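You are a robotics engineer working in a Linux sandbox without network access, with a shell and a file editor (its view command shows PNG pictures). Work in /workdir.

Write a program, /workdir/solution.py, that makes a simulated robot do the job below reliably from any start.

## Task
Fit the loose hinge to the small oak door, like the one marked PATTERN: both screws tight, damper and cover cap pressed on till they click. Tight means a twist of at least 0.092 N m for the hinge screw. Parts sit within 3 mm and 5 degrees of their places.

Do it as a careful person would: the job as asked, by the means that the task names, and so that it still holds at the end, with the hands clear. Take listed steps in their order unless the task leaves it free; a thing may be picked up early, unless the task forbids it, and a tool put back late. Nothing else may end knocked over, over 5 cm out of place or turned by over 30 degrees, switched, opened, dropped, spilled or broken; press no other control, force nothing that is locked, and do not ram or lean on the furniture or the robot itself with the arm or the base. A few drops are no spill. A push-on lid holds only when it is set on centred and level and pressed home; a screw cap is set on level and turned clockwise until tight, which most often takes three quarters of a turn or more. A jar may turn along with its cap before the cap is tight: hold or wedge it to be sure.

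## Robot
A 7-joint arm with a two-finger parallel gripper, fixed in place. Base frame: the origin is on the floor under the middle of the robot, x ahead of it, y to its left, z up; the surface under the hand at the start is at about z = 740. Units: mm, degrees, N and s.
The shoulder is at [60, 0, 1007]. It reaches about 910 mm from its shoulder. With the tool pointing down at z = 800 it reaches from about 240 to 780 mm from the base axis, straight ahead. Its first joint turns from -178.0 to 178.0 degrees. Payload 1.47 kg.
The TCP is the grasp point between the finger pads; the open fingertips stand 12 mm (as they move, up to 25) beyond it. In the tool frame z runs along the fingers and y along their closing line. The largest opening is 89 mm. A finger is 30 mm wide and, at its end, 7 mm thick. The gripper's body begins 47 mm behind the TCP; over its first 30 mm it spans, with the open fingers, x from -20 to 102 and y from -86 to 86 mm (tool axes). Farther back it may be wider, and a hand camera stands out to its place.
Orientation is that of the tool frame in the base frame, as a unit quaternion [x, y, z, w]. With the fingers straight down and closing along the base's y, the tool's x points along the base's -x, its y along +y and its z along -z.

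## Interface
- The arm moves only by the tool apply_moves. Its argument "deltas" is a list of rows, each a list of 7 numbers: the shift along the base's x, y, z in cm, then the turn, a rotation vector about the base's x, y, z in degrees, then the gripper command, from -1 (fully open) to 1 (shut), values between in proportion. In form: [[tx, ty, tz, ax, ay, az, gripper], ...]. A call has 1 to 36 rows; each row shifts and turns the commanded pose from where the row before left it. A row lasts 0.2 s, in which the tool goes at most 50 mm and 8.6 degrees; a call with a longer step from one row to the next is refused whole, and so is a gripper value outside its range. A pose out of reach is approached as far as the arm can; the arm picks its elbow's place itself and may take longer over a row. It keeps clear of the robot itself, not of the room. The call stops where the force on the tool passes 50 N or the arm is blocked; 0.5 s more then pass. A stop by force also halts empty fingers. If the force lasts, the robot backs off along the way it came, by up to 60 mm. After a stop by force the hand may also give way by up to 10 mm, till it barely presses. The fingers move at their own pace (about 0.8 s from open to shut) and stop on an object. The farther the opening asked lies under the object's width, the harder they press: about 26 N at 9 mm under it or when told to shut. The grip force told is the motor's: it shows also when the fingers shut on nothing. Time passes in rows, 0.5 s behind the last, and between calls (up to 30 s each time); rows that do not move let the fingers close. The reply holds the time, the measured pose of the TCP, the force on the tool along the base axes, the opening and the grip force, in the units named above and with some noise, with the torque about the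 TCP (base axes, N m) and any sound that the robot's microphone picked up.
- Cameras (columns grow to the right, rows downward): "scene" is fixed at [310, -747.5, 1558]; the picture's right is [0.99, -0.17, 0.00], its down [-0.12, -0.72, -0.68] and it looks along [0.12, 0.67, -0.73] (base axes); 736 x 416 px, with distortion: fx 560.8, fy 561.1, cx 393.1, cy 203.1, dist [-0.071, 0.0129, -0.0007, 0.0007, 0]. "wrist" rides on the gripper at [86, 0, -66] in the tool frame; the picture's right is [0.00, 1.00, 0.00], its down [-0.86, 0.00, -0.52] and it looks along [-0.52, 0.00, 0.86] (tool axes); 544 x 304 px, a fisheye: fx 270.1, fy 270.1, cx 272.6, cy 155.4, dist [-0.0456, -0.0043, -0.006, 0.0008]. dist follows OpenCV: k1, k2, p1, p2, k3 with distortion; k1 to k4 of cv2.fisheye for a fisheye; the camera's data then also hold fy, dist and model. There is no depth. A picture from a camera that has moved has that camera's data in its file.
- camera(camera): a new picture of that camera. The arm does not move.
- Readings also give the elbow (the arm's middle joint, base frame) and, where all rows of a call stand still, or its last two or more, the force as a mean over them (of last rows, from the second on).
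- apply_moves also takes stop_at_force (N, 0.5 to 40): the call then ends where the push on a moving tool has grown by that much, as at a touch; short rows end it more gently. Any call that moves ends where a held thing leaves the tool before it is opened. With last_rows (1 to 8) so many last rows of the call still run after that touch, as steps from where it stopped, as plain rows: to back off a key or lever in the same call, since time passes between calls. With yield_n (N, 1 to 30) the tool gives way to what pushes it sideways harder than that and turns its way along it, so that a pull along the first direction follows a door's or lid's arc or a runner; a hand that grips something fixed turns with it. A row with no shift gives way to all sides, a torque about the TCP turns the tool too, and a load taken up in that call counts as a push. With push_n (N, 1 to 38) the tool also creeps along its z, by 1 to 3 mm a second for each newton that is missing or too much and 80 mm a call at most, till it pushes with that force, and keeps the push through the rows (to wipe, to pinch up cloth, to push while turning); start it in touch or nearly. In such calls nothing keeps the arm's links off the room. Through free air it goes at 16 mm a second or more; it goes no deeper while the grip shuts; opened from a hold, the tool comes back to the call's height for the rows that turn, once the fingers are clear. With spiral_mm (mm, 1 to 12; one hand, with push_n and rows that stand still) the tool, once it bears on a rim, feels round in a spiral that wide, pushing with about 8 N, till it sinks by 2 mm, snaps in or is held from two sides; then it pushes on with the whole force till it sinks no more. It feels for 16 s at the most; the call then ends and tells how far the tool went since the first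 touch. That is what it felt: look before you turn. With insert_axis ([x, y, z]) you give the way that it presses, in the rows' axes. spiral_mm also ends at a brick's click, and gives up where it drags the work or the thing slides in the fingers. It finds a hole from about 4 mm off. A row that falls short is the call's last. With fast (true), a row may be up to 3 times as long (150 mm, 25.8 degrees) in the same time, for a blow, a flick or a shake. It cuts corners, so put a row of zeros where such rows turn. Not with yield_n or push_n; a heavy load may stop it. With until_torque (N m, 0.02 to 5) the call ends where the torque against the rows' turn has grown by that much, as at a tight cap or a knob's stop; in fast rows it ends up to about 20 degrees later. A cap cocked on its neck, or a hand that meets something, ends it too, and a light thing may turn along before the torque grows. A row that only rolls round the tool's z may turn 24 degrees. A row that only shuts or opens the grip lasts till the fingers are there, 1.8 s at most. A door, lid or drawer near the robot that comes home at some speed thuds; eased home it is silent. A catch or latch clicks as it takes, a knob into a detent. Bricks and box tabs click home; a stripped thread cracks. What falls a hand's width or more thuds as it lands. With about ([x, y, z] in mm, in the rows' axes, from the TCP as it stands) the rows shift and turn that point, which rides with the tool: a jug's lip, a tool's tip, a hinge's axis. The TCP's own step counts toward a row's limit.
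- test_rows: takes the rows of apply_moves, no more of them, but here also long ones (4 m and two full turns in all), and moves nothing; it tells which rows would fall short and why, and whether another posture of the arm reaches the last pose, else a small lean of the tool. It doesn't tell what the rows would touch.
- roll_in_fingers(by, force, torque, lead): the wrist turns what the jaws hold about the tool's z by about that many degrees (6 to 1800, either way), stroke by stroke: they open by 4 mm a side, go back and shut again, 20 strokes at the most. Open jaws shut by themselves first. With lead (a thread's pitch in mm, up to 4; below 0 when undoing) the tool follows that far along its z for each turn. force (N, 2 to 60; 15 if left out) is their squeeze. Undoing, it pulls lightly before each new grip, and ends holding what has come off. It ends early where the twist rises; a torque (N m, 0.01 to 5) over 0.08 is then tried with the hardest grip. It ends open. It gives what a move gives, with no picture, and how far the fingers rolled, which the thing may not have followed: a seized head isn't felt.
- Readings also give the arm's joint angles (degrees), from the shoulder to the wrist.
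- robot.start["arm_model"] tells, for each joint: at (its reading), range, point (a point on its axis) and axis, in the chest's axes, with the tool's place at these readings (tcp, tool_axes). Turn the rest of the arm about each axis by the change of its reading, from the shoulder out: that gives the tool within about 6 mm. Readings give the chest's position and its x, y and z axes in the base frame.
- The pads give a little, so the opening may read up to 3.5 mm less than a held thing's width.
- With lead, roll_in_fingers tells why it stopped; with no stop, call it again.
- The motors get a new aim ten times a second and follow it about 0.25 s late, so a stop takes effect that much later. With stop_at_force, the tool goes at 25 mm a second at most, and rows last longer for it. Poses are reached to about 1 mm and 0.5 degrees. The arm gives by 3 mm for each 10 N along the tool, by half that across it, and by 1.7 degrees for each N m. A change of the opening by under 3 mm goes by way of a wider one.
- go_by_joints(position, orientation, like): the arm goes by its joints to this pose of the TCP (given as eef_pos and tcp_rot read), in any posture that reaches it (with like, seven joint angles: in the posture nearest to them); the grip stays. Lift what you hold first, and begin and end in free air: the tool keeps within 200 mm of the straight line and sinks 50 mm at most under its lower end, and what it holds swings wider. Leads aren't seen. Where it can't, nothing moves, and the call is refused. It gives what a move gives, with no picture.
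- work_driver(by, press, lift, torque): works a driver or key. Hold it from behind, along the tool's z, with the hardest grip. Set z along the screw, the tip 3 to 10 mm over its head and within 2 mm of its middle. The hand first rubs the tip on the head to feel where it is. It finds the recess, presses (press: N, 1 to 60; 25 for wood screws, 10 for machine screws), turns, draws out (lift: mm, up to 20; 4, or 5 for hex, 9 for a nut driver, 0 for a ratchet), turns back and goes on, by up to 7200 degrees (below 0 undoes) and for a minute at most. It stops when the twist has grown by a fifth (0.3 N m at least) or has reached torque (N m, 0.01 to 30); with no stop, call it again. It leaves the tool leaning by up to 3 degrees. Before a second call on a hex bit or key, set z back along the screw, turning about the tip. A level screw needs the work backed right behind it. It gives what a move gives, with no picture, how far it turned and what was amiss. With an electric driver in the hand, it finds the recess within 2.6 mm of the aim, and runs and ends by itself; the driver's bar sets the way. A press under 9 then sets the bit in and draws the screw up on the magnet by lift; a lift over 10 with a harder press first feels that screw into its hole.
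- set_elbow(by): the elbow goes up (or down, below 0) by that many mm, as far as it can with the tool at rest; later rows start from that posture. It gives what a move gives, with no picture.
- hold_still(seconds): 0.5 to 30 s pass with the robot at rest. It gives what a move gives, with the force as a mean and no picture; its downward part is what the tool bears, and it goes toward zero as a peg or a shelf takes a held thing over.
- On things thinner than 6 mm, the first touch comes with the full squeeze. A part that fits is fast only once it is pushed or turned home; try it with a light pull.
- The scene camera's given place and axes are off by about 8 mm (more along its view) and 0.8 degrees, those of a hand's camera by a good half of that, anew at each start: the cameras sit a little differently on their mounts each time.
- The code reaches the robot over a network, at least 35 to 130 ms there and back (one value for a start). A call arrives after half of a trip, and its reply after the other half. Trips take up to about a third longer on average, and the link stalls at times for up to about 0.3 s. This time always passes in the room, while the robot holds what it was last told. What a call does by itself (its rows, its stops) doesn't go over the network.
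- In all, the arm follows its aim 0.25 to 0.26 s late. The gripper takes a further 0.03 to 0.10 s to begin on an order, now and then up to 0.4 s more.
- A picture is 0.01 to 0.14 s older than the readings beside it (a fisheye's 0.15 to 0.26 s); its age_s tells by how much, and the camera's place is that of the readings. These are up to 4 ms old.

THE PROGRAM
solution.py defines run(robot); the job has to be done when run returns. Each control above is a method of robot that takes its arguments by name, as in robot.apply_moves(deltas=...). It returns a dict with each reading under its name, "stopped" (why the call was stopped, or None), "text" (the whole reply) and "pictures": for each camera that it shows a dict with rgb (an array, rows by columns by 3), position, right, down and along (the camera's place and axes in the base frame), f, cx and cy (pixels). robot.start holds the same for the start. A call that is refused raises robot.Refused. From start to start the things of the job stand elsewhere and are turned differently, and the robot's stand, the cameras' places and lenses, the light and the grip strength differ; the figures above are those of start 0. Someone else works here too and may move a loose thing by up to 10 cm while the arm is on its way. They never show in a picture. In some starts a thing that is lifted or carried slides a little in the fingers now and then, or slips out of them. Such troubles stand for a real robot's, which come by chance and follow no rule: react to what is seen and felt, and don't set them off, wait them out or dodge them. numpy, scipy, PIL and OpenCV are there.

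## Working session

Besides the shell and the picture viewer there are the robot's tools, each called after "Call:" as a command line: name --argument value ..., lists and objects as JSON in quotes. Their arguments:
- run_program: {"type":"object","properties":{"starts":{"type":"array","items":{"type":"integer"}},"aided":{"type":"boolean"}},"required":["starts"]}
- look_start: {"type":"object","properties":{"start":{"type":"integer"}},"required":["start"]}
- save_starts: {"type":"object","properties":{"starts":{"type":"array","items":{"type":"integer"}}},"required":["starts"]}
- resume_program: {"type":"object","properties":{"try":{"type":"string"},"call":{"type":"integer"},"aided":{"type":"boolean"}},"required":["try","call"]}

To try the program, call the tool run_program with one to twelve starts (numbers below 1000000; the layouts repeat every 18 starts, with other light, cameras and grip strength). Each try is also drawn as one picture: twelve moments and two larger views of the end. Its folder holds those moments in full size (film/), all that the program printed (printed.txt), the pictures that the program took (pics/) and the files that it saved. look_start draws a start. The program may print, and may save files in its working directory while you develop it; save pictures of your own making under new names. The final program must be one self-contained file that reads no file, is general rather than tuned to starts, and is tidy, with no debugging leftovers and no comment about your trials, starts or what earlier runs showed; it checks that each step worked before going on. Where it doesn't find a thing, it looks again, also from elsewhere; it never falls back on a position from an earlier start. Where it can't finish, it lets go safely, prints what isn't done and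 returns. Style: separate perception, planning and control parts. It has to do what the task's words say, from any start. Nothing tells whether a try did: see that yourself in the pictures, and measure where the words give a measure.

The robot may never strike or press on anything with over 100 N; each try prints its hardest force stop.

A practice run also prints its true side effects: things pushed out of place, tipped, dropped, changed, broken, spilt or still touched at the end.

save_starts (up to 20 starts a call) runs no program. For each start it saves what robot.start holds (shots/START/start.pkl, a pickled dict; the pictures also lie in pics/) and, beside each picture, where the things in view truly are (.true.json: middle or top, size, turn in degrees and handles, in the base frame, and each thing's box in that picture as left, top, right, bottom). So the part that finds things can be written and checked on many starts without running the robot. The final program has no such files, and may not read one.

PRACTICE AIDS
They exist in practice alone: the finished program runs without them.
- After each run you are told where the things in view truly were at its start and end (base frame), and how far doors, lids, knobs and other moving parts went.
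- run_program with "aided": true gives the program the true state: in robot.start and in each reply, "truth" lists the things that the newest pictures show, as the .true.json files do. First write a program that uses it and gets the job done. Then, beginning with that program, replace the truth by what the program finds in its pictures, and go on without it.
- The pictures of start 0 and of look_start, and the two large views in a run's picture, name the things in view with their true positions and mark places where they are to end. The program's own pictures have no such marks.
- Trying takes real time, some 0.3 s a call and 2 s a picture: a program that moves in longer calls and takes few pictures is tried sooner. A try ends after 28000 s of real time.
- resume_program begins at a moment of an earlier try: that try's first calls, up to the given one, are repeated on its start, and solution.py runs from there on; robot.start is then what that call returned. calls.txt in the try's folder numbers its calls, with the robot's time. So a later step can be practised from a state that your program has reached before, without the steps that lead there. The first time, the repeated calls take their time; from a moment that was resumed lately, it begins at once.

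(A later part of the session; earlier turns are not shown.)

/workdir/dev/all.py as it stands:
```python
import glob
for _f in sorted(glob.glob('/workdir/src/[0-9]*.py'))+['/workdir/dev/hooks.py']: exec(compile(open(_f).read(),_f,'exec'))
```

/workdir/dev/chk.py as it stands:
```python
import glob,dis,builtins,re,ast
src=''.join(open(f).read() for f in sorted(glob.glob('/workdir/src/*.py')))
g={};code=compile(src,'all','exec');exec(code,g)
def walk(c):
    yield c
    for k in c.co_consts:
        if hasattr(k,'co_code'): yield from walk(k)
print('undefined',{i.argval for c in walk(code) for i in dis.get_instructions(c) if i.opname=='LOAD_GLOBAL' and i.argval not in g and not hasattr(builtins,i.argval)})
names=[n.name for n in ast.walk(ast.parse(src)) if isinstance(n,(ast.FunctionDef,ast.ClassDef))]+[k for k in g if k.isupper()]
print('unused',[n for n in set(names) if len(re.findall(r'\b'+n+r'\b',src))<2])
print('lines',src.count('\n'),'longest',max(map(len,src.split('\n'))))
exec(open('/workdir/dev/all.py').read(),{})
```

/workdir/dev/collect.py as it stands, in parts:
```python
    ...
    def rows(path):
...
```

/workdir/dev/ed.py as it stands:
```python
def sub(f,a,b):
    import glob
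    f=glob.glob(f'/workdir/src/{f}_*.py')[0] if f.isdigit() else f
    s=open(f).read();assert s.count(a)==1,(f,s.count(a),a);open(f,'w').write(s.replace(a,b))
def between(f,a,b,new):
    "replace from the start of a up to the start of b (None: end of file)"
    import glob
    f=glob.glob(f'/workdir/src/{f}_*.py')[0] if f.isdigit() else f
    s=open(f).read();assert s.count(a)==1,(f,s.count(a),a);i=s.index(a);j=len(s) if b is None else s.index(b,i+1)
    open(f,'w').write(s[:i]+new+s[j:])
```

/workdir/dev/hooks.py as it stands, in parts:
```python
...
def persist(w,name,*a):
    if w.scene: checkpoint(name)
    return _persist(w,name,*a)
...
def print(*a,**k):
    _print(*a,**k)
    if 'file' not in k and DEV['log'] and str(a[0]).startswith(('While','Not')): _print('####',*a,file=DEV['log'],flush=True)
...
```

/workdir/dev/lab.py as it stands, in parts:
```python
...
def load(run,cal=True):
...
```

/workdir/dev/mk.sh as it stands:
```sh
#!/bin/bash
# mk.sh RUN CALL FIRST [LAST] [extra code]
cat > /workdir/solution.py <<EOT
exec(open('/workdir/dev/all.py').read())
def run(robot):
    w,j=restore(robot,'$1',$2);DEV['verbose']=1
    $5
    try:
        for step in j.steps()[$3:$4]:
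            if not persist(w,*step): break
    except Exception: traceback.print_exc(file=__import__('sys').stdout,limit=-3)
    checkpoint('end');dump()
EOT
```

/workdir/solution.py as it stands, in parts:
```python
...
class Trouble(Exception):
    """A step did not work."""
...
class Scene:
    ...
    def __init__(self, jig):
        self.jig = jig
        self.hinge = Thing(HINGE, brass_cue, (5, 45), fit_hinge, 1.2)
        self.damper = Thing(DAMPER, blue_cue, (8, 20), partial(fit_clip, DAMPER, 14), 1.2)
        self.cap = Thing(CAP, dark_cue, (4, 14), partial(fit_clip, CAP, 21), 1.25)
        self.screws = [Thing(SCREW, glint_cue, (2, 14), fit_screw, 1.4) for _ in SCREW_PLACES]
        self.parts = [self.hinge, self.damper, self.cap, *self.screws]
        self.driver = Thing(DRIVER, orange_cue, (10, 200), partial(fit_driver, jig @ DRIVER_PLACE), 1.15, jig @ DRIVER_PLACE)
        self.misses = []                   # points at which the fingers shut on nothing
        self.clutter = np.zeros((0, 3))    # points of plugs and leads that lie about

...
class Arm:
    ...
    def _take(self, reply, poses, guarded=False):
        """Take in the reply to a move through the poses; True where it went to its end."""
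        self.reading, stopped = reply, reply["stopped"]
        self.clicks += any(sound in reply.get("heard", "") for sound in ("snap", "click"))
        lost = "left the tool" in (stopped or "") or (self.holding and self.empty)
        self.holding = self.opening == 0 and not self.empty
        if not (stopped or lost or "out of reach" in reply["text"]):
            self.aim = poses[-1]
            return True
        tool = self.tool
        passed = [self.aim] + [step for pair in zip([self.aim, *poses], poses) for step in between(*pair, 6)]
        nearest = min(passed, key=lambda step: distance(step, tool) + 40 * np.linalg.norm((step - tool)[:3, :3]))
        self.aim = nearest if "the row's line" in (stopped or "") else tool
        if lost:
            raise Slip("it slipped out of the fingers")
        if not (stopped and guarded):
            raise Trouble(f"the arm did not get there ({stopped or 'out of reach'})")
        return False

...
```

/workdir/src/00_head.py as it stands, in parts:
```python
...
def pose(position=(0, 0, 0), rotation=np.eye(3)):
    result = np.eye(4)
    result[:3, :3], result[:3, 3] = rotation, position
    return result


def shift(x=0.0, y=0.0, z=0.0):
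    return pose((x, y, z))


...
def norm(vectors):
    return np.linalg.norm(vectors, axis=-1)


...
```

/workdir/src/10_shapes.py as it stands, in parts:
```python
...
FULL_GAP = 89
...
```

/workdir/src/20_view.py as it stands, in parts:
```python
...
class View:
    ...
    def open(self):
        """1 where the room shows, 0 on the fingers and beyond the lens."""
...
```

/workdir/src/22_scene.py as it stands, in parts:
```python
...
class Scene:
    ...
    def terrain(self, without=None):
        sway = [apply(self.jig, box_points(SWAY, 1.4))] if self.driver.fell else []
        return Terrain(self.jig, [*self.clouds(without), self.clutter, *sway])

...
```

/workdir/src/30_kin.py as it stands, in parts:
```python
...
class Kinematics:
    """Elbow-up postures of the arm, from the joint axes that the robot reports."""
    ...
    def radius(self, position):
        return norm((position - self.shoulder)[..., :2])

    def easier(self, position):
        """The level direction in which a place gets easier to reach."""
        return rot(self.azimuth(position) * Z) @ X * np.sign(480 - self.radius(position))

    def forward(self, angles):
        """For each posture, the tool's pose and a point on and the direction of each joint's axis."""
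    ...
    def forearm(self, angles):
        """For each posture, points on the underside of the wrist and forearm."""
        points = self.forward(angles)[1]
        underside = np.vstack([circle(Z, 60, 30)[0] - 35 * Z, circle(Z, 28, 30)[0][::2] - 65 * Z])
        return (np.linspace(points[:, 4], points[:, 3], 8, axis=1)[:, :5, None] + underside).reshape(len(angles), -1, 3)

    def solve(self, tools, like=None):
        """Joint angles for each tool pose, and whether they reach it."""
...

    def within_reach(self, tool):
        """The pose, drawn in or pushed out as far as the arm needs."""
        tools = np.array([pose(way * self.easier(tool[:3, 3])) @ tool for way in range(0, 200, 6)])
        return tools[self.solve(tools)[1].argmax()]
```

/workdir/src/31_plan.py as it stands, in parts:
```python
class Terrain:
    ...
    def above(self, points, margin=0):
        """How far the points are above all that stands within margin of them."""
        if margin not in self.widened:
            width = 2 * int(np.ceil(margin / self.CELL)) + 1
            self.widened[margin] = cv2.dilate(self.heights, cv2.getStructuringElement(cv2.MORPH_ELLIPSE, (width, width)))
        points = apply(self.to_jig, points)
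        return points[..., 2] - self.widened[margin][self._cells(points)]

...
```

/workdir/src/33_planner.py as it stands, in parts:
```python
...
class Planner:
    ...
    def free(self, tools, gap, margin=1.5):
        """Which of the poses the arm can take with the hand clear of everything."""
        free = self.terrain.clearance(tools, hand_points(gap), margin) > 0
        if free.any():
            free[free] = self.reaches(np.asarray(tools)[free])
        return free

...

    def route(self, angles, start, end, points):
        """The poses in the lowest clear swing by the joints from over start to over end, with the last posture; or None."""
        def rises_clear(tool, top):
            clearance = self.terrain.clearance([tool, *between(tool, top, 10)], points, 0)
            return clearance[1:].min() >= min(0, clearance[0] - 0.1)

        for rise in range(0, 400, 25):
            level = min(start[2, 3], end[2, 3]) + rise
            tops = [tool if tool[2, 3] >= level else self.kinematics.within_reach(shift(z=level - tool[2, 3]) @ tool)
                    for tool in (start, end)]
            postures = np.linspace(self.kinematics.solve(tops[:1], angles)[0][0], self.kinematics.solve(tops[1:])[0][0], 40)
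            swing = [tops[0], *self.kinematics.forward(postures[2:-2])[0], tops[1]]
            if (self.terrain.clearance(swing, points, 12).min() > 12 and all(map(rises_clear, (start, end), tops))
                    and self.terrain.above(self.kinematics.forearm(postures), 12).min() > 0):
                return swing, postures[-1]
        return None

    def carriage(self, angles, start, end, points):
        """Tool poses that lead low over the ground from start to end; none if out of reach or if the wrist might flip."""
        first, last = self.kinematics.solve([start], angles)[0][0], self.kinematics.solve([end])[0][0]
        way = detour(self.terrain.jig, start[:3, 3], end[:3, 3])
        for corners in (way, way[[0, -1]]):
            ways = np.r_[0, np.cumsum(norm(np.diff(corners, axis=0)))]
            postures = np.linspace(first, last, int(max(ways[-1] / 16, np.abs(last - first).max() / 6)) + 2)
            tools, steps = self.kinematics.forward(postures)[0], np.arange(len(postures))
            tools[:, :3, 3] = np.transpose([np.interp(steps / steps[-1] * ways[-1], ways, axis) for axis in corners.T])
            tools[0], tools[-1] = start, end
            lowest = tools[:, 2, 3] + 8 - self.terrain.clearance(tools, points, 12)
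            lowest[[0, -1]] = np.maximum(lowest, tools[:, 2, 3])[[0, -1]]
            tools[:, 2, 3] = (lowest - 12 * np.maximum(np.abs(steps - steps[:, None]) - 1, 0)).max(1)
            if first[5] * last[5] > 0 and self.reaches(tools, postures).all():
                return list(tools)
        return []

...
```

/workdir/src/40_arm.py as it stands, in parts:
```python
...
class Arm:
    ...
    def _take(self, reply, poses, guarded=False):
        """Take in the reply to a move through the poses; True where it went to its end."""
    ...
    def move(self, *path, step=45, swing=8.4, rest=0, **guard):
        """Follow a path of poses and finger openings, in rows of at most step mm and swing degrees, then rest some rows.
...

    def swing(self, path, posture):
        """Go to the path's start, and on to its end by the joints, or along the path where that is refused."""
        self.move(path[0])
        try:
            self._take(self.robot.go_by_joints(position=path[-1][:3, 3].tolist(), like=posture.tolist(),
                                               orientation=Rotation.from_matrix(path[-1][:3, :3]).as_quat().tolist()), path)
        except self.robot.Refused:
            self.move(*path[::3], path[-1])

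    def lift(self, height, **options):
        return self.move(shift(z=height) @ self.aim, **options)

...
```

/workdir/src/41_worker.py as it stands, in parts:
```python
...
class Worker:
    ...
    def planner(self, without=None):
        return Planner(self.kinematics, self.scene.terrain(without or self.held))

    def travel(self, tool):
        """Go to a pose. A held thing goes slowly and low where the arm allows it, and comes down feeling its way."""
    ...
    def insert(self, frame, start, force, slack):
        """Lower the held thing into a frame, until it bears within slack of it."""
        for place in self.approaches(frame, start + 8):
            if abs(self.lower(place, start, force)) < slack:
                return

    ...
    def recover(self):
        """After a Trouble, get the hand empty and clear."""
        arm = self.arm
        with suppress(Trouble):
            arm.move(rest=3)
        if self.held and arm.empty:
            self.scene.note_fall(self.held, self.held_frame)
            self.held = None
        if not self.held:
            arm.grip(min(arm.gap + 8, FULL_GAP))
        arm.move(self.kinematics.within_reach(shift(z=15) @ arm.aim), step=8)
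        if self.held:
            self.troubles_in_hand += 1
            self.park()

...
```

```bash
cd /workdir; for f in $(grep -l REFUSED runs/0[3-6]*/log.txt); do echo "== $f"; grep -B1 -A1 REFUSED $f | sed -E 's/ +/ /g; s/F \[.*gap/gap/' | cut -c1-190; done; cat dev/hooks.py
```

```text
== runs/032_start14/log.txt
146 204.2 apply 3 [0.0, 0.0, 100.0, 0.0, 0.0, 0.0] -> [-157.0, 76.7, 135.3] hd -32 gap 8.9 q [-69, 16, -5, 162, 2, -58, 2] 
#### [146] REFUSED go_by_joints it found no way there; nothing moved
147 209.9 apply 25 [80.4, -134.2, 0.0, 13.9, 108.9, 117.9] -> [-4.6, 39.0, 137.2] hd 122 gap 8.9 q [-91, 27, 25, 104, -36, 39, -122] 
== runs/038_start36/log.txt
311 655.4 apply 5 [0.0, 0.0, 200.0, 0.0, 0.0, 0.0] -> [-203.1, -86.9, 237.0] hd -51 gap 26.9 q [-42, 0, -7, 152, 4, -32, -2] 
#### [311] REFUSED go_by_joints it found no way there; nothing moved
312 661.2 apply 25 [223.6, -45.8, 0.0, 106.8, -27.4, -68.9] -> [23.8, -135.0, 236.7] hd -158 gap 26.9 q [-44, 49, -6, 50, 34, 73, 102] 
== runs/038_start37/log.txt
240 347.6 apply 3 [0.0, 0.0, 100.0, 0.0, 0.0, 0.0] -> [-152.7, 4.9, 136.8] hd -32 gap 8.9 q [16, 21, -2, 150, 1, -51, 0] 
#### [240] REFUSED go_by_joints it found no way there; nothing moved
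241 353.2 apply 25 [82.3, 128.1, 0.0, -110.0, 11.5, 121.8] -> [-5.7, 38.5, 137.4] hd 127 gap 8.9 q [4, 33, 26, 96, -37, 43, -123] 
== runs/038_start41/log.txt
179 263.0 apply 3 [0.0, 0.0, 100.0, 0.0, 0.0, 0.0] -> [-155.9, 53.7, 138.1] hd -21 gap 8.7 q [40, 16, -5, 162, 10, -58, 1] 
#### [179] REFUSED go_by_joints it found no way there; nothing moved
180 268.6 apply 25 [115.8, 95.6, 0.0, -108.2, -10.4, 120.6] -> [-7.8, 36.3, 137.6] hd 136 gap 8.7 q [13, 26, 24, 104, -34, 39, -123] 
--
363 736.4 apply 2 [0.0, 0.0, 50.7, 0.0, 0.0, 0.0] -> [10.8, -23.1, 254.3] hd 13 gap 26.9 q [20, 39, 12, 58, -7, 82, -28] 
#### [363] REFUSED go_by_joints it found no way there; nothing moved
364 739.7 apply 13 [-102.8, -234.0, 0.0, 32.4, -51.4, -45.2] -> [-228.2, -114.6, 253.8] hd -38 gap 26.9 q [12, -12, -4, 161, 2, -29, -2] 
== runs/043_start54/log.txt
454 891.0 apply 5 [0.0, 0.0, 200.0, 0.0, 0.0, 0.0] -> [-212.9, -100.6, 234.6] hd -56 gap 26.5 q [-34, 2, -14, 151, 13, -34, -6] 
#### [454] REFUSED go_by_joints it found no way there; nothing moved
455 896.6 apply 25 [240.1, -31.7, -0.0, 107.1, -29.1, -63.2] -> [24.3, -134.2, 234.7] hd -157 gap 26.5 q [-42, 50, -11, 50, 38, 74, 100] 
== runs/048_start62/log.txt
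539 753.1 apply 3 [0.0, 0.0, 100.0, 0.0, 0.0, 0.0] -> [-155.6, 33.9, 137.3] hd -33 gap 8.8 q [58, 20, 1, 151, 2, -52, -1] 
#### [539] REFUSED go_by_joints it found no way there; nothing moved
540 758.9 apply 25 [-8.3, 148.2, -0.0, -87.7, -67.3, 120.1] -> [-8.1, 41.2, 138.0] hd 125 gap 8.8 q [47, 33, 26, 95, -37, 43, -123] 
== runs/052_start72/log.txt
222 315.2 apply 3 [0.0, 0.0, 100.0, 0.0, 0.0, 0.0] -> [-156.5, 125.1, 140.3] hd -33 gap 8.8 q [-12, 12, -8, 168, 12, -60, 2] 
#### [222] REFUSED go_by_joints it found no way there; nothing moved
223 320.9 apply 25 [152.0, -86.1, -0.0, -67.0, 85.0, 118.8] -> [-4.1, 39.4, 137.8] hd 121 gap 8.8 q [-45, 24, 22, 108, -33, 37, -123] 
== runs/052_start79/log.txt
251 364.3 apply 3 [0.0, 0.0, 100.0, 0.0, 0.0, 0.0] -> [-154.4, -134.2, 137.6] hd -44 gap 8.9 q [-21, 13, -7, 170, 14, -62, 2] 
#### [251] REFUSED go_by_joints it found no way there; nothing moved
252 370.4 apply 27 [146.1, 171.0, -0.0, -71.5, 77.1, 148.7] -> [-7.9, 36.6, 137.6] hd 139 gap 8.9 q [-24, 3, 16, 135, -26, 28, -125] 
--
689 1214.7 apply 2 [0.0, 0.0, 75.0, 0.0, 0.0, 0.0] -> [-137.1, -103.7, 114.8] hd -157 gap 24.4 q [-36, -3, -7, 146, 59, 37, 65] 
#### [689] REFUSED go_by_joints it found no way there; nothing moved
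690 1220.3 apply 25 [-41.7, -54.7, 0.0, -93.6, 29.3, 93.2] -> [-177.6, -155.2, 116.3] hd -42 gap 24.4 q [-41, 13, 0, 170, 1, -58, 0] 
--
718 1260.0 apply 3 [0.0, 0.0, 125.0, 0.0, 0.0, 0.0] -> [-150.6, -186.4, 166.5] hd -42 gap 24.2 q [-42, 32, -1, 83, 0, 100, 0] 
#### [718] REFUSED go_by_joints it found no way there; nothing moved
719 1263.4 apply 14 [-19.1, 18.7, -0.0, -60.2, -66.9, 0.3] -> [-169.4, -163.8, 165.7] hd -42 gap 24.2 q [-43, -3, 1, 170, 0, -43, 0] 
--
892 1536.2 apply 2 [0.0, 0.0, 74.4, 0.0, 0.0, 0.0] -> [-75.2, 330.1, 113.8] hd 175 gap 24.2 q [30, 1, -4, 144, -76, 18, -78] 
#### [892] REFUSED go_by_joints it found no way there; nothing moved
893 1542.1 apply 25 [-10.3, -10.0, -0.0, 100.5, 34.3, -117.1] -> [-84.4, 320.8, 114.4] hd 25 gap 24.2 q [31, 16, -6, 164, -1, -55, 2] 
== runs/056_start87/log.txt
809 1660.8 apply 4 [0.0, 0.0, 175.0, 0.0, 0.0, 0.0] -> [31.0, -65.4, 252.8] hd -69 gap 28.3 q [-19, 32, -6, 98, -12, -6, 14] 
#### [809] REFUSED go_by_joints it found no way there; nothing moved
810 1666.7 apply 26 [33.1, -49.1, -0.0, 139.2, -30.2, -72.9] -> [19.3, -122.9, 252.8] hd 158 gap 28.0 q [-48, 53, 23, 61, 62, 45, 80] 
== runs/057_start105/log.txt
18 24.8 apply 1 [0.0, 0.0, 0.0, 0.0, 0.0, 0.0] -> [-194.8, 129.0, 214.0] hd -83 gap 88.8 q [-37, -8, -1, 141, -1, 16, 1] 
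#### [19] REFUSED go_by_joints it found no way there; nothing moved
20 28.3 apply 13 [-178.0, 139.5, -0.0, 3.9, -0.7, 45.4] -> [-221.2, 354.3, 213.7] hd -37 gap 88.8 q [-30, -60, -25, 169, 4, 49, -58] 
== runs/057_start98/log.txt
459 954.2 apply 4 [0.0, 0.0, 175.0, 0.0, 0.0, 0.0] -> [-185.8, -127.2, 209.9] hd -46 gap 26.6 q [40, 16, 4, 137, -1, -33, -1] 
#### [459] REFUSED go_by_joints it found no way there; nothing moved
460 960.4 apply 26 [0.5, 210.3, 1.2, 53.9, 114.6, -104.3] -> [25.2, -125.8, 212.0] hd 157 gap 26.6 q [73, 47, -32, 68, 41, 46, 146] 
== runs/065_start139/log.txt
149 190.6 apply 2 [0.0, 0.0, 50.0, 0.0, 0.0, 0.0] -> [7.9, 341.6, 102.6] hd 56 gap 18.4 q [49, 34, -61, 117, -107, -22, 62] 
#### [149] REFUSED go_by_joints it found no way there; nothing moved
150 193.8 apply 14 [-48.1, -341.5, -0.0, 25.7, 15.7, -59.4] -> [-18.5, 24.4, 103.4] hd 7 gap 18.4 q [-13, 83, -94, 29, -100, -87, 130] ['out of reach, approached as far as the arm can: row 1
--
152 196.1 apply 2 [0.0, 0.0, 15.0, 0.0, 0.0, 0.0] -> [-19.5, 24.8, 118.0] hd 7 gap 18.4 q [-12, 84, -102, 31, -92, -90, 128] 
#### [152] REFUSED go_by_joints it found no way there; nothing moved
153 200.8 apply 35 [-164.1, 7.4, -40.5, 27.7, 22.8, 57.3] -> [-57.9, -342.5, 334.2] hd 30 gap 18.4 q [-34, 73, -97, 34, -86, -34, 77] ['out of reach, approached as far as the arm can: row 17
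== runs/065_start154/log.txt
196 258.2 apply 3 [0.0, 0.0, 100.0, 0.0, 0.0, 0.0] -> [-154.7, -87.2, 137.6] hd -37 gap 8.5 q [-36, 13, -2, 170, -2, -62, 0] 
#### [196] REFUSED go_by_joints it found no way there; nothing moved
197 264.2 apply 27 [147.7, 124.4, 0.0, -71.7, 81.3, 134.5] -> [-5.8, 36.3, 137.3] hd 133 gap 8.5 q [-34, 6, 20, 132, -27, 28, -125] 
# development hooks, exec'd after the sources
import warnings;warnings.filterwarnings("ignore",message="Gimbal")
import pickle,time,os,traceback
np.set_printoptions(precision=2,suppress=True,linewidth=200)
DEV=dict(call=0,pics=[],truth={},worker=None,job=None,log=None,t0=time.time(),last=None,verbose=False)
def show(T): return np.r_[T[:3,3],Rotation.from_matrix(T[:3,:3]).as_euler('ZYX',degrees=True)].round(1)
def inj(T): return show(inverse(DEV['worker'].scene.jig)@T)
def say(*a):
    if DEV['verbose']: print('[%d]'%DEV['call'],*a)
    if DEV['log']: print('####','[%d]'%DEV['call'],*a,file=DEV['log'],flush=True)
class Spy:
    def __init__(s,robot): s._r=robot;DEV['log']=open('log.txt','w');s.start=dict(robot.start);s.Refused=robot.Refused
    def __getattr__(s,name):
        def call(**k):
            try: r=getattr(s._r,name)(**k)
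            except s.Refused as e: say('REFUSED',name,e);raise
            DEV['call']+=1;w=DEV['worker']
            if time.time()-DEV['t0']>DEV.get('limit',2700): raise KeyError('dev time limit')
            if name=='camera':
                p=dict(r['pictures'][k['camera']]);p['truth']=r.get('truth');p['read']=DEV['last'];p['call']=DEV['call']
                p['tag']=[f.name for f in traceback.extract_stack()[-7:-2]]
                if w and w.held: p['held']=w.held.shape.name;p['hold']=w.hold
                if w and w.scene: p['frames']=[t.frame for t in w.scene.parts+[w.scene.driver]]
                DEV['pics'].append(p)
            elif 'eef_pos' in r:
                DEV['last']={a:b for a,b in r.items() if a not in('pictures','truth')}
                T=pose(r['eef_pos'],Rotation.from_quat(r['tcp_rot']).as_matrix());T=inverse(w.scene.jig)@T if w and w.scene else T
                d=np.array(k.get('deltas',[[0]*7]));ex=[l[:110] for l in r['text'].split('\n') if l.startswith(('heard','stopped','out of'))]
                txt=' '.join(map(str,(DEV['call'],r['clock'],name[:5],len(d),(d[:,:6].sum(0)*[10,10,10,1,1,1]).round(1).tolist(),{a:b for a,b in k.items() if a not in('deltas','position','orientation','like')} or '','->',T[:3,3].round(1).tolist(),'hd %.0f'%heading_of(T),'F',r.get('mean force',r['wrist_force']),'Mz',r['torque'][2],'gap',r['finger_gap'],'q',np.round(r['joint angles']).astype(int).tolist(),[e.replace("the force on the tool changed by as much as was asked; the commanded pose now lies on the","force") for e in ex] or '')))
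                print(txt,file=DEV['log'],flush=True)
                if DEV['verbose']>1: print(txt)
            return r
        return call
def true(name,near=None):
    key={'hinge':'loose','screw':'hinge screw','screwdriver':'driver'}.get(name,name)
    for p in DEV['pics'][::-1][:3]:
        ts=[t for t in p['truth'] or [] if key in t['name']]
        if ts:
            t=min(ts,key=lambda t:norm(t['centre']-near)) if near is not None else ts[0];J=DEV['worker'].scene.jig
            return 'true %s yaw %.0f tilt %s'%(apply(inverse(J),t['centre']).round(1),wrap(t['yaw']-show(J)[3]),t['tilt'])
    return ''
def after(cls,name,fn):
    old=getattr(cls,name) if isinstance(cls,type) else cls[name]
    def new(*a,**k):
        r=old(*a,**k);fn(r,*a,**k);return r
    setattr(cls,name,new) if isinstance(cls,type) else cls.__setitem__(name,new)
def mid(shape,fr): return apply(inverse(DEV['worker'].scene.jig)@fr,shape.middle).round(1)
after(Scene,'candidates',lambda r,s,t,v,n,p=None:say('examine',t.shape.name,'at',apply(inverse(s.jig),p).round(),*(('%.2f'%r[0][0],inj(r[0][1])[3:],'mid',mid(t.shape,r[0][1])) if r else ('none',)),true(t.shape.name,p)) if p is not None else n>3 and say('cands',t.shape.name,*['%.2f %s'%(e,mid(t.shape,f).round()) for e,f in r[:4]]))
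after(globals(),'shows',lambda r,v,sh,f:say('shows',sh.name,r,'%.2f'%edge_scores(sh,level_shifts(1,.5)@f,v,.3).max(),'mid',mid(sh,f),true(sh.name,f[:3,3])))
after(Job,'bites',lambda r,j:say('bites',r))
after(Job,'feel_head',lambda r,j,s,*a:say('proud %.1f'%j.proud[s]))
after(Job,'finger_stroke',lambda r,*a:say('finger pitch %.0f stroke %.0f'%(angle_between(r[0][:3,2],-Z),np.ptp(r[1]))))
after(Job,'drive',lambda r,*a:say('tight'))
after(Worker,'choose',lambda g,w,t,*a,**k:say('grip',t.shape.name,g and (show(g.hold@turn(x=180)),g.width,g.spare,round(g.cost))))
after(Worker,'lower',lambda h,w,fr,*a,**k:say('lower',w.held.shape.name,'%.1f'%h,(inverse(fr)@w.arm.tool@inverse(w.hold))[:2,3],w.arm.reading.get('heard','')))
after(globals(),'fit_hold',lambda r,sh,h,v,*a:say('hold',sh.name,'change',show(h@inverse(r)),'mid',mid(sh,v.tool@inverse(r)),true(sh.name,v.tool[:3,3])))
def checkpoint(tag):
    w,j=DEV['worker'],DEV['job'];s=w.scene
    if DEV['pics'] and DEV['pics'][-1]['call']==DEV['call']: w.arm.move(w.arm.aim,rest=1)
    things=s.parts+[s.driver]
    pickle.dump(dict(jig=s.jig,cam=vars(w.arm.camera),frames=[t.frame for t in things],kin=vars(w.kinematics),aim=w.arm.aim,opening=w.arm.opening,hold=w.hold,held=things.index(w.held) if w.held else None,
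        proud={things.index(k):v for k,v in j.proud.items()} if j else {},fast=[things.index(k) for k in j.fast] if j else []),open('state_%d.pkl'%DEV['call'],'wb'))
    say('==',tag,'clock',w.arm.reading['clock'],'real %.0f'%(time.time()-DEV['t0']))
def restore(robot,run,call):
    st=pickle.load(open(f'/workdir/runs/{run}/state_{call}.pkl','rb'));spy=Spy(robot);spy.start['arm_model']=pickle.load(open('/workdir/shots/0/start.pkl','rb'))['arm_model']
    w=DEV['worker']=Worker(spy);vars(w.kinematics).update(st['kin']);vars(w.arm.camera).update(st['cam']);w.scene=Scene(st['jig']);things=w.scene.parts+[w.scene.driver]
    for t,f in zip(things,st['frames']): t.frame=f
    w.arm.aim,w.arm.opening,w.hold=st['aim'],st['opening'],st['hold'];w.first_hold=w.hold;w.held=None if st['held'] is None else things[st['held']];DEV['call']=call
    j=DEV['job']=Job(w);j.proud={things[k]:v for k,v in st['proud'].items()};j.fast={things[k] for k in st.get('fast',[])};return w,j
def dump():
    w=DEV['worker'];pickle.dump(DEV['pics'],open('pics.pkl','wb'))
    if w.scene: pickle.dump((w.scene.jig,w.arm.camera.mount,w.arm.camera.tint),open('cal.pkl','wb'))

after(Worker,'__init__',lambda r,w,*a:DEV.update(worker=w))
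after(Job,'__init__',lambda r,j,*a:DEV.update(job=j))
_persist,_run=persist,run
def persist(w,name,*a):
    if w.scene: checkpoint(name)
    return _persist(w,name,*a)
_print=print
def print(*a,**k):
    _print(*a,**k)
    if 'file' not in k and DEV['log'] and str(a[0]).startswith(('While','Not')): _print('####',*a,file=DEV['log'],flush=True)
def run(robot):
    DEV['t0']=time.time()
    try: _run(Spy(robot))
    except Exception: traceback.print_exc(file=__import__('sys').stdout,limit=-4)
    say('real %.0f'%(time.time()-DEV['t0']));dump()
after(Planner,'dragging',lambda d,p,t,*a:say('drag',t.shape.name,d and (round(angle_between(d[0][:3,2],-Z)),round(bearing((p.terrain.to_jig@(d[1]-d[0]))[:3,3])))))
```

```bash
cd /workdir; cp -r src src_old8; cat > t.py <<'E'
exec(open('dev/lab.py').read())
st=pickle.load(open('runs/065_start139/state_179.pkl','rb'))
k=Kinematics.__new__(Kinematics);vars(k).update(st['kin'])
T=shift(z=15)@st['aim'];print(T,k.radius(T[:3,3]),k.easier(T[:3,3]))
print(k.solve([T]));print(k.within_reach(T))
q=np.array([[-35,70,-96,32,-89,-36,78.]]);f=k.forward(q);print(f[0][0],norm(f[1][0,4]-k.shoulder),norm(k.points[3] - k.shoulder) + norm(k.points[4] - k.points[3]))
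print(k.points,k.axes,k.limits,k.home)
a=k.solve([T])[0];print(k.forward(a)[1],f[1])
E
python3 t.py; ls runs/065_start139 runs/065_start154; grep "^155" runs/065_start139/log.txt
```

```text
[[   0.89    0.19    0.41  539.1 ]
 [   0.44   -0.21   -0.87 -663.1 ]
 [  -0.08    0.96   -0.27 1114.3 ]
 [   0.      0.      0.      1.  ]] 818.3716759517035 [-0.59  0.81 -0.  ]
(array([[-43.86,  39.58, -22.58,  68.77, -76.41,  -0.71,  -4.14]]), array([ True]))
[[   0.89    0.19    0.41  539.1 ]
 [   0.44   -0.21   -0.87 -663.1 ]
 [  -0.08    0.96   -0.27 1114.3 ]
 [   0.      0.      0.      1.  ]]
[[   0.89    0.2     0.41  540.32]
 [   0.45   -0.21   -0.87 -662.52]
 [  -0.09    0.96   -0.27 1097.52]
 [   0.      0.      0.      1.  ]] 646.8713219696356 648.9157225755871
[[  59.9    0.3 1007. ]
 [  59.9    0.3 1007. ]
 [  39.6   35.5 1297.2]
 [  65.    -9.8 1304.5]
 [ 236.6 -316.  1292.8]
 [ 236.6 -316.  1292.8]
 [ 273.8 -382.3 1195.8]] [[ 0.    0.    1.  ]
 [ 0.87  0.5   0.  ]
 [-0.07  0.12  0.99]
 [ 0.87  0.49  0.  ]
 [ 0.47 -0.84 -0.25]
 [ 0.87  0.49  0.  ]
 [ 0.   -0.   -1.  ]] [[-169.  169.]
 [-110.  112.]
 [-169.  169.]
 [   3.  175.]
 [-169.  169.]
 [ -89.  172.]
 [-169.  169.]] [-60.    -7.98  -0.74 112.64  -0.11  75.34 119.3 ]
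[[[  59.9     0.3  1007.  ]
  [  59.9     0.3  1007.  ]
  [ 194.57 -129.06 1232.83]
  [ 207.56 -169.44 1201.98]
  [ 369.68 -480.34 1181.98]
  [ 369.68 -480.34 1181.98]
  [ 477.97 -532.45 1154.66]]] [[[  59.9     0.3  1007.  ]
  [  59.9     0.3  1007.  ]
  [ 285.5  -157.61 1107.18]
  [ 254.08 -199.28 1112.32]
  [ 439.89 -469.89 1237.15]
  [ 439.89 -469.89 1237.15]
  [ 479.04 -532.01 1138.17]]]
runs/065_start139:
cal.pkl
calls.txt
film
film.png
log.txt
pics
pics.pkl
printed.txt
solution.py
state_179.pkl
state_45.pkl

runs/065_start154:
cal.pkl
calls.txt
film
film.png
log.txt
pics
pics.pkl
printed.txt
solution.py
state_229.pkl
state_343.pkl
state_372.pkl
state_45.pkl
state_453.pkl
state_473.pkl
state_485.pkl
state_516.pkl
state_551.pkl
state_80.pkl
155 202.7 apply 2 [0.0, 0.0, 15.0, 0.0, 0.0, 0.0]  -> [-58.0, -342.1, 335.8] hd 30 F [-0.3, 0.4, -0.3] Mz 0.03 gap 18.4 q [-35, 72, -97, 33, -87, -35, 78] ['out of reach, approached as far as the arm can: row 1 (row 1: the arm is stretched; short by 7.0 mm and 0.0 de']
```

```bash
cd /workdir; cat > t.py <<'E'
import sys;sys.path.insert(0,'dev')
from ed import *
between('30','    def within_reach(self, tool):',None,'''    def within_reach(self, tool, like=None):
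        """The pose, drawn in or pushed out as far as the arm needs."""
        tools = np.array([pose(way * self.easier(tool[:3, 3])) @ tool for way in range(0, 200, 6)])
        return tools[self.solve(tools, like)[1].argmax()]


''')
between('33','    def route(self','    def carriage(','''    def route(self, angles, start, end, points):
        """The poses and postures in the lowest clear swing by the joints from over start to over end; or None."""
        def rises_clear(tool, top):
            clearance = self.terrain.clearance([tool, *between(tool, top, 10)], points, 0)
            return clearance[1:].min() >= min(0, clearance[0] - 0.1)

        for rise in range(0, 400, 25):
            level = min(start[2, 3], end[2, 3]) + rise
            tops = [tool if tool[2, 3] >= level else self.kinematics.within_reach(shift(z=level - tool[2, 3]) @ tool, like)
                    for tool, like in ((start, angles), (end, None))]
            postures = np.linspace(self.kinematics.solve(tops[:1], angles)[0][0], self.kinematics.solve(tops[1:])[0][0], 37)
            swing = [tops[0], *self.kinematics.forward(postures[1:-1])[0], tops[1]]
            if (self.terrain.clearance(swing, points, 12).min() > 12 and all(map(rises_clear, (start, end), tops))
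                    and self.terrain.above(self.kinematics.forearm(postures), 12).min() > 0):
                return swing, postures
        return None

''')
between('40','    def swing(self','    def lift(','''    def swing(self, path, postures):
        """Follow a path by the joints. Where that is refused, do so in halves, and take the shortest stretches in rows."""
        self.move(path[0])
        try:
            self._take(self.robot.go_by_joints(position=path[-1][:3, 3].tolist(), like=postures[-1].tolist(),
                                               orientation=Rotation.from_matrix(path[-1][:3, :3]).as_quat().tolist()), path)
        except self.robot.Refused:
            if (half := len(path) // 2) < 6:
                self.move(*path[::3], path[-1])
            else:
                self.swing(path[:half + 1], postures[:half + 1])
                self.swing(path[half:], postures[half:])

''')
sub('41','''        arm.move(self.kinematics.within_reach(shift(z=15) @ arm.aim), step=8)
        if self.held:
''','''        arm.move(self.kinematics.within_reach(shift(z=15) @ arm.aim, arm.angles), step=8)
        if self.held:
''')
E
python3 t.py; python3 dev/chk.py
cat > t.py <<'E'
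exec(open('dev/lab.py').read())
st=pickle.load(open('runs/065_start139/state_179.pkl','rb'))
k=Kinematics.__new__(Kinematics);vars(k).update(st['kin'])
T=shift(z=15)@st['aim']
q=np.array([-35,70,-96,32,-89,-36,78.])
W=k.within_reach(T,q);print(W-T,k.solve([W],q))
print(st['held'],st['hold'],st['opening'])
E
python3 t.py; sed -n 1,40p src/00_head.py; grep -n "class Trouble" -A8 src/*.py
```

```text
undefined set()
unused []
lines 1943 longest 130
[[ 0.    0.    0.   -7.03]
 [ 0.    0.    0.    9.73]
 [ 0.    0.    0.    0.  ]
 [ 0.    0.    0.    0.  ]] (array([[-27.83,  67.82, -95.43,  46.64, -82.22, -36.69,  64.45]]), array([ True]))
0 [[  1.     0.    -0.   -42.18]
 [  0.    -1.    -0.     0.  ]
 [ -0.     0.    -1.    36.86]
 [  0.     0.     0.     1.  ]] 0
"""Fit a cup hinge to a door: seat it, drive both screws tight, clip on the damper and the cover cap.

The file has five parts: geometry, shapes of the things, perception, planning, and control with the job itself.
Lengths are in mm, angles in degrees, poses are 4 x 4 matrices in the base frame unless named otherwise.
"""
import itertools
from contextlib import suppress
from copy import copy
from dataclasses import dataclass, replace
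from functools import cache, cached_property, partial
from typing import Callable

import cv2
import numpy as np
from scipy.spatial import ConvexHull
from scipy.spatial.transform import Rotation

# ======================================================================================================================
# Geometry
# ======================================================================================================================

X, Y, Z = np.eye(3)


def rot(vector):
    return Rotation.from_rotvec(np.asarray(vector, float), degrees=True).as_matrix()


def rotvec(matrix):
    return Rotation.from_matrix(matrix).as_rotvec(degrees=True)


def pose(position=(0, 0, 0), rotation=np.eye(3)):
    result = np.eye(4)
    result[:3, :3], result[:3, 3] = rotation, position
    return result


def shift(x=0.0, y=0.0, z=0.0):
    return pose((x, y, z))
src/00_head.py:97:class Trouble(Exception):
src/00_head.py-98-    """A step did not work."""
src/00_head.py-99-
src/00_head.py-100-
src/00_head.py-101-class Slip(Trouble):
src/00_head.py-102-    """What the fingers held has left them."""
src/00_head.py-103-
src/00_head.py-104-
```

```bash
cd /workdir; cat > t.py <<'E'
import sys;sys.path.insert(0,'dev')
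from ed import *
sub('00','''    """What the fingers held has left them."""
''','''    """What the fingers held has left them."""


class Shortfall(Trouble):
    """The arm did not get where it was sent."""
''')
sub('40','raise Trouble(f"the arm did not get there','raise Shortfall(f"the arm did not get there')
sub('41','''        arm.move(self.kinematics.within_reach(shift(z=15) @ arm.aim, arm.angles), step=8)
''','''        with suppress(Shortfall):
            arm.move(self.kinematics.within_reach(shift(z=15) @ arm.aim, arm.angles), step=8)
''')
sub('22','fit_hinge, 1.2)','fit_hinge, 1.03)')
E
python3 t.py; python3 dev/chk.py
dev/mk.sh 065_start139 179 0 1 "DEV['limit']=400;DEV['t0']=time.time();DEV['verbose']=2;DEV['call']=149;w.arm.aim=w.arm.tool;w.arm.holding=True;w.held_width=18;persist(w,'insert',lambda:(w.insert(j.cup,15,8,2),w.release()),1)"; cat solution.py
```

```text
undefined set()
unused []
lines 1948 longest 130
exec(open('/workdir/dev/all.py').read())
def run(robot):
    w,j=restore(robot,'065_start139',179);DEV['verbose']=1
    DEV['limit']=400;DEV['t0']=time.time();DEV['verbose']=2;DEV['call']=149;w.arm.aim=w.arm.tool;w.arm.holding=True;w.held_width=18;persist(w,'insert',lambda:(w.insert(j.cup,15,8,2),w.release()),1)
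    try:
        for step in j.steps()[0:1]:
            if not persist(w,*step): break
    except Exception: traceback.print_exc(file=__import__('sys').stdout,limit=-3)
    checkpoint('end');dump()
```

Call:
resume_program --try "065_start139" --call 149 --aided true

```text
start 139: the program ran to its end; ended at 220 s after 24 calls; force stops 0; side effects: none; picture: runs/066_start139/film.png
truly, at the start (base frame, mm): loose cup hinge middle [631.0, 17.0, 755.0], turned -38.0 degrees; hinge screw middle [454.0, -476.0, 748.0], turned -156.0 degrees; hinge screw middle [481.0, -176.0, 748.0], turned 174.0 degrees; clip-on damper middle [529.0, -11.0, 750.0], turned 73.0 degrees; hinge cover cap middle [417.0, -149.0, 746.0], turned -116.0 degrees; orange cross screwdriver middle [639.0, -455.0, 833.0], turned 0.0 degrees
truly, at the end (base frame, mm): loose cup hinge middle [568.0, -325.0, 776.0], turned -90.0 degrees; hinge screw middle [454.0, -476.0, 748.0], turned -156.0 degrees; hinge screw middle [481.0, -176.0, 748.0], turned 174.0 degrees; clip-on damper middle [529.0, -11.0, 750.0], turned 73.0 degrees; orange cross screwdriver middle [639.0, -455.0, 833.0], turned 0.0 degrees; yellow plug middle [612.0, -541.0, 746.0], turned -176.0 degrees; red plug middle [613.0, -600.0, 746.0], turned -135.0 degrees; red link lead middle [555.0, -712.0, 743.0]
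6, -33] 
154 197.6 apply 5 [0.0, 0.0, -25.0, 0.0, 0.0, 0.0] {'stop_at_force': 6} -> [-42.0, -0.3, 92.3] hd 0 F [0.1, -0.3, -1.0] Mz 0.0 gap 18.1 q [-32, 33, -1, 94, 1, 53, -33] 
155 198.3 apply 1 [0.0, 0.0, 0.0, 0.0, 0.0, 0.0]  -> [-42.4, -0.1, 92.5] hd 0 F [-0.14, -0.27, -0.84] Mz -0.03 gap 18.1 q [-32, 33, -1, 94, 1, 53, -33] 
[156] shows hinge True 0.94 mid [-35.9  -0.1  60.4] true [-37.4   0.1  60.3] yaw -90 tilt 1
157 199.4 apply 2 [0.0, 0.0, -8.0, 0.0, 0.0, 0.0] {'stop_at_force': 6} -> [-43.4, 0.3, 84.0] hd 0 F [-0.8, -0.2, -2.3] Mz -0.01 gap 18.1 q [-32, 33, -1, 95, 1, 52, -34] 
158 205.5 apply 29 [0.6, -0.2, -21.0, -0.0, -0.0, -0.1] {'stop_at_force': 8} -> [-41.8, -0.5, 69.0] hd 0 F [-0.3, 0.7, 1.0] Mz 0.02 gap 18.1 q [-32, 35, -1, 95, 1, 50, -34] ['stopped in row 28: force r']
[158] lower hinge 0.6 [0.49 0.1 ] 
159 206.4 apply 1 [0.0, 0.0, 0.0, 0.0, 0.0, 0.0]  -> [-41.7, -0.5, 69.0] hd -0 F [0.3, 0.22, -0.17] Mz -0.02 gap 27.9 q [-32, 35, -1, 95, 1, 50, -33] 
160 207.6 apply 3 [0.0, 0.0, 32.0, 0.0, 0.0, 0.0]  -> [-41.0, -0.9, 101.6] hd -0 F [0.0, 0.3, 0.6] Mz 0.02 gap 28.4 q [-32, 32, -1, 93, 1, 54, -33] 
[160] == seat the hinge clock 207.6 real 12
161 209.3 go_by 1 [0, 0, 0, 0, 0, 0]  -> [-30.5, 19.4, 128.9] hd 49 F [-0.4, 0.4, -0.6] Mz -0.03 gap 28.4 q [-29, 27, 0, 99, -7, 50, -74] 
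162 210.9 apply 1 [0.0, 0.0, 0.0, 0.0, 0.0, 0.0]  -> [-30.8, 18.9, 128.6] hd 49 F [0.01, 0.08, -0.14] Mz 0.0 gap 88.9 q [-29, 27, 0, 99, -7, 49, -74] 
163 211.6 apply 1 [0.0, 0.0, 0.0, 0.0, 0.0, 0.0]  -> [-30.8, 18.9, 128.6] hd 49 F [0.01, -0.29, 0.1] Mz 0.0 gap 88.9 q [-29, 27, 0, 99, -7, 49, -74] 
165 213.9 go_by 1 [0, 0, 0, 0, 0, 0]  -> [-19.6, -9.9, 129.7] hd -33 F [0.4, -0.1, 0.6] Mz 0.0 gap 88.9 q [-32, 39, 0, 76, 0, 69, 0] 
166 214.7 apply 1 [0.0, 0.0, 0.0, 0.0, 0.0, 0.0]  -> [-19.7, -9.8, 129.3] hd -33 F [0.02, -0.15, 0.11] Mz 0.0 gap 88.9 q [-32, 39, 0, 76, 0, 69, 0] 
168 216.9 go_by 1 [0, 0, 0, 0, 0, 0]  -> [-68.9, 21.3, 122.4] hd -33 F [0.1, -0.3, -0.9] Mz 0.03 gap 88.9 q [-32, 14, -1, 133, 1, 2, 0] 
169 217.6 apply 1 [0.0, 0.0, 0.0, 0.0, 0.0, 0.0]  -> [-68.7, 21.0, 122.4] hd -33 F [-0.36, -0.12, -0.3] Mz 0.02 gap 88.9 q [-32, 14, -1, 133, 1, 2, 0] 
[170] examine hinge at [-35.  -0.  37.] 1.85 [-0.1  0.1  0.5] mid [-35.7  -0.4  36.4] true [-36.4   0.1  36.3] yaw -90 tilt 0
171 220.2 apply 1 [0.0, 0.0, 0.0, 0.0, 0.0, 0.0]  -> [-68.7, 21.0, 122.4] hd -33 F [-0.17, -0.31, 0.05] Mz -0.02 gap 88.9 q [-32, 14, -1, 133, 1, 2, 0] 
[171] == end clock 220.2 real 20
```

```bash
cd /workdir; head -12 runs/066_start139/log.txt | cut -c1-200
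cat > /tmp/swing_test.py <<'E'
DEV['limit']=400;DEV['t0']=time.time();DEV['verbose']=1;w.arm.aim=w.arm.tool;w.arm.holding=True;w.held_width=18
persist(w,'rec',w.recover,3)
pairs=[([-69,16,-5,162,2,-58,2],[-91,27,25,104,-36,39,-122]),([-42,0,-7,152,4,-32,-2],[-44,49,-6,50,34,73,102]),([20,39,12,58,-7,82,-28],[12,-12,-4,161,2,-29,-2]),
([-36,-3,-7,146,59,37,65],[-41,13,0,170,1,-58,0]),([-42,32,-1,83,0,100,0],[-43,-3,1,170,0,-43,0]),([30,1,-4,144,-76,18,-78],[31,16,-6,164,-1,-55,2]),
([-19,32,-6,98,-12,-6,14],[-48,53,23,61,62,45,80]),([-37,-8,-1,141,-1,16,1],[-30,-60,-25,169,4,49,-58]),([40,16,4,137,-1,-33,-1],[73,47,-32,68,41,46,146]),([-36,13,-2,170,-2,-62,0],[-34,6,20,132,-27,28,-125])]
for a,b in pairs:
    T=w.kinematics.forward(np.array([a,b],float))[0]
    if not w.planner().free(shift(z=-25)@T,FULL_GAP,12).all(): say('skip',a);continue
    try:
        say('go',a,b);w.travel(T[0]);say(' at',np.round(w.arm.angles));w.travel(T[1]);say(' at',np.round(w.arm.angles))
    except Trouble as e: say('TROUBLE',e)
E
dev/mk.sh 065_start139 179 0 0 "exec(open('/tmp/swing_test.py').read())"
```

```text
#### [149] == insert clock 190.6 real 0
150 191.4 apply 1 [0.0, 0.0, 13.9, 0.0, 0.0, 0.0]  -> [7.3, 341.1, 117.4] hd 56 F [0.0, -0.4, -0.9] Mz 0.03 gap 18.1 q [52, 36, -66, 115, -110, -26, 66] 
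#### [150] REFUSED go_by_joints it found no way there; nothing moved
#### [150] REFUSED go_by_joints it found no way there; nothing moved
151 192.8 go_by 1 [0, 0, 0, 0, 0, 0]  -> [101.4, 230.9, 145.7] hd 41 F [0.1, 0.5, -0.6] Mz 0.01 gap 18.1 q [30, 34, -48, 109, -86, -4, 44] 
152 194.1 go_by 1 [0, 0, 0, 0, 0, 0]  -> [94.4, 81.3, 156.5] hd 20 F [1.0, 0.1, -1.1] Mz -0.03 gap 18.1 q [9, 33, -32, 104, -55, 16, 17] 
153 196.0 go_by 1 [0, 0, 0, 0, 0, 0]  -> [-42.1, -0.3, 116.3] hd 0 F [-0.7, -0.9, -0.3] Mz -0.04 gap 18.1 q [-32, 31, -1, 93, 1, 56, -33] 
154 197.6 apply 5 [0.0, 0.0, -25.0, 0.0, 0.0, 0.0] {'stop_at_force': 6} -> [-42.0, -0.3, 92.3] hd 0 F [0.1, -0.3, -1.0] Mz 0.0 gap 18.1 q [-32, 33, -1, 94, 1, 53, -33] 
155 198.3 apply 1 [0.0, 0.0, 0.0, 0.0, 0.0, 0.0]  -> [-42.4, -0.1, 92.5] hd 0 F [-0.14, -0.27, -0.84] Mz -0.03 gap 18.1 q [-32, 33, -1, 94, 1, 53, -33] 
#### [156] shows hinge True 0.94 mid [-35.9  -0.1  60.4] true [-37.4   0.1  60.3] yaw -90 tilt 1
157 199.4 apply 2 [0.0, 0.0, -8.0, 0.0, 0.0, 0.0] {'stop_at_force': 6} -> [-43.4, 0.3, 84.0] hd 0 F [-0.8, -0.2, -2.3] Mz -0.01 gap 18.1 q [-32, 33, -1, 95, 1, 52, -34] 
158 205.5 apply 29 [0.6, -0.2, -21.0, -0.0, -0.0, -0.1] {'stop_at_force': 8} -> [-41.8, -0.5, 69.0] hd 0 F [-0.3, 0.7, 1.0] Mz 0.02 gap 18.1 q [-32, 35, -1, 95, 1, 50, -34] ['stopped in row 28: force 
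```

Call:
resume_program --try "065_start139" --call 179 --aided true

```text
start 139: the program ran to its end; ended at 318 s after 54 calls; force stops 0; side effects: none; picture: runs/067_start139/film.png
truly, at the start (base frame, mm): loose cup hinge middle [631.0, 17.0, 755.0], turned -38.0 degrees; hinge screw middle [454.0, -476.0, 748.0], turned -156.0 degrees; hinge screw middle [481.0, -176.0, 748.0], turned 174.0 degrees; clip-on damper middle [529.0, -11.0, 750.0], turned 73.0 degrees; hinge cover cap middle [417.0, -149.0, 746.0], turned -116.0 degrees; orange cross screwdriver middle [639.0, -455.0, 833.0], turned 0.0 degrees
truly, at the end (base frame, mm): loose cup hinge middle [417.0, -281.0, 751.0], turned 22.0 degrees; hinge screw middle [454.0, -476.0, 748.0], turned -156.0 degrees; hinge screw middle [481.0, -176.0, 748.0], turned 174.0 degrees; clip-on damper middle [529.0, -11.0, 750.0], turned 73.0 degrees; hinge cover cap middle [417.0, -149.0, 746.0], turned -116.0 degrees; orange cross screwdriver middle [639.0, -455.0, 833.0], turned 0.0 degrees; yellow plug middle [612.0, -541.0, 746.0], turned -176.0 degrees
[179] == rec clock 225.1 real 0
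[181] REFUSED go_by_joints it found no way there; nothing moved
[181] REFUSED go_by_joints it found no way there; nothing moved
[181] REFUSED go_by_joints it found no way there; nothing moved
[182] REFUSED go_by_joints it found no way there; nothing moved
While trying to rec: the arm did not get there (out of reach).
[185] REFUSED go_by_joints it found no way there; nothing moved
[185] REFUSED go_by_joints it found no way there; nothing moved
[185] REFUSED go_by_joints it found no way there; nothing moved
[191] lower hinge 0.4 [0.48 0.6 ] 
[196] go [-69, 16, -5, 162, 2, -58, 2] [-91, 27, 25, 104, -36, 39, -122]
[197]  at [-76.  16.   2. 162.   4. -58.  -0.]
[198]  at [ -67.   24.   -2.  106.  -18.   34. -133.]
[198] go [-42, 0, -7, 152, 4, -32, -2] [-44, 49, -6, 50, 34, 73, 102]
[199]  at [-66.   0.  17. 152.   4. -32.  -2.]
[200]  at [-48.  49.   2.  50.  28.  71. 104.]
[200] go [20, 39, 12, 58, -7, 82, -28] [12, -12, -4, 161, 2, -29, -2]
[201]  at [ 26.  39.   1.  58.  -0.  82. -31.]
[202]  at [  7. -12.  -0. 161.  -1. -29.   0.]
[202] go [-36, -3, -7, 146, 59, 37, 65] [-41, 13, 0, 170, 1, -58, 0]
[203]  at [-43.  -3.  -0. 146.  59.  37.  65.]
[204]  at [-42.  13.   1. 170.   2. -58.  -0.]
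[204] go [-42, 32, -1, 83, 0, 100, 0] [-43, -3, 1, 170, 0, -43, 0]
[206]  at [-42.  32.  -1.  83.   0. 100.   0.]
[207]  at [-41.  -3.  -1. 170.  -0. -43.  -0.]
[207] go [30, 1, -4, 144, -76, 18, -78] [31, 16, -6, 164, -1, -55, 2]
[208]  at [ -4.   1.  30. 144. -76.  19. -78.]
[209]  at [ 24.  16.   1. 164.   0. -55.  -0.]
[209] go [-19, 32, -6, 98, -12, -6, 14] [-48, 53, 23, 61, 62, 45, 80]
[210]  at [-18.  32.  -6.  98.  -5.  -6.   8.]
[213]  at [-40.  52.   8.  60.  74.  50.  78.]
[213] go [-37, -8, -1, 141, -1, 16, 1] [-30, -60, -25, 169, 4, 49, -58]
[214]  at [-37.  -8.  -1. 141.  -1.  16.   1.]
[214] REFUSED go_by_joints it found no way there; nothing moved
[215] REFUSED go_by_joints it found no way there; nothing moved
[216] REFUSED go_by_joints it found no way there; nothing moved
[217]  at [-44. -56. -10. 169.  22.  52. -72.]
[217] go [40, 16, 4, 137, -1, -33, -1] [73, 47, -32, 68, 41, 46, 146]
[218]  at [ 42.  16.   2. 137.  -2. -33.   0.]
[219]  at [ 53.  42.   1.  70.  10.  40. 160.]
[219] go [-36, 13, -2, 170, -2, -62, 0] [-34, 6, 20, 132, -27, 28, -125]
[220]  at [-32.  13.  -6. 170.  -2. -62.   1.]
[223]  at [ -22.    6.    8.  132.  -24.   27. -127.]
[223] == end clock 318.4 real 41
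```

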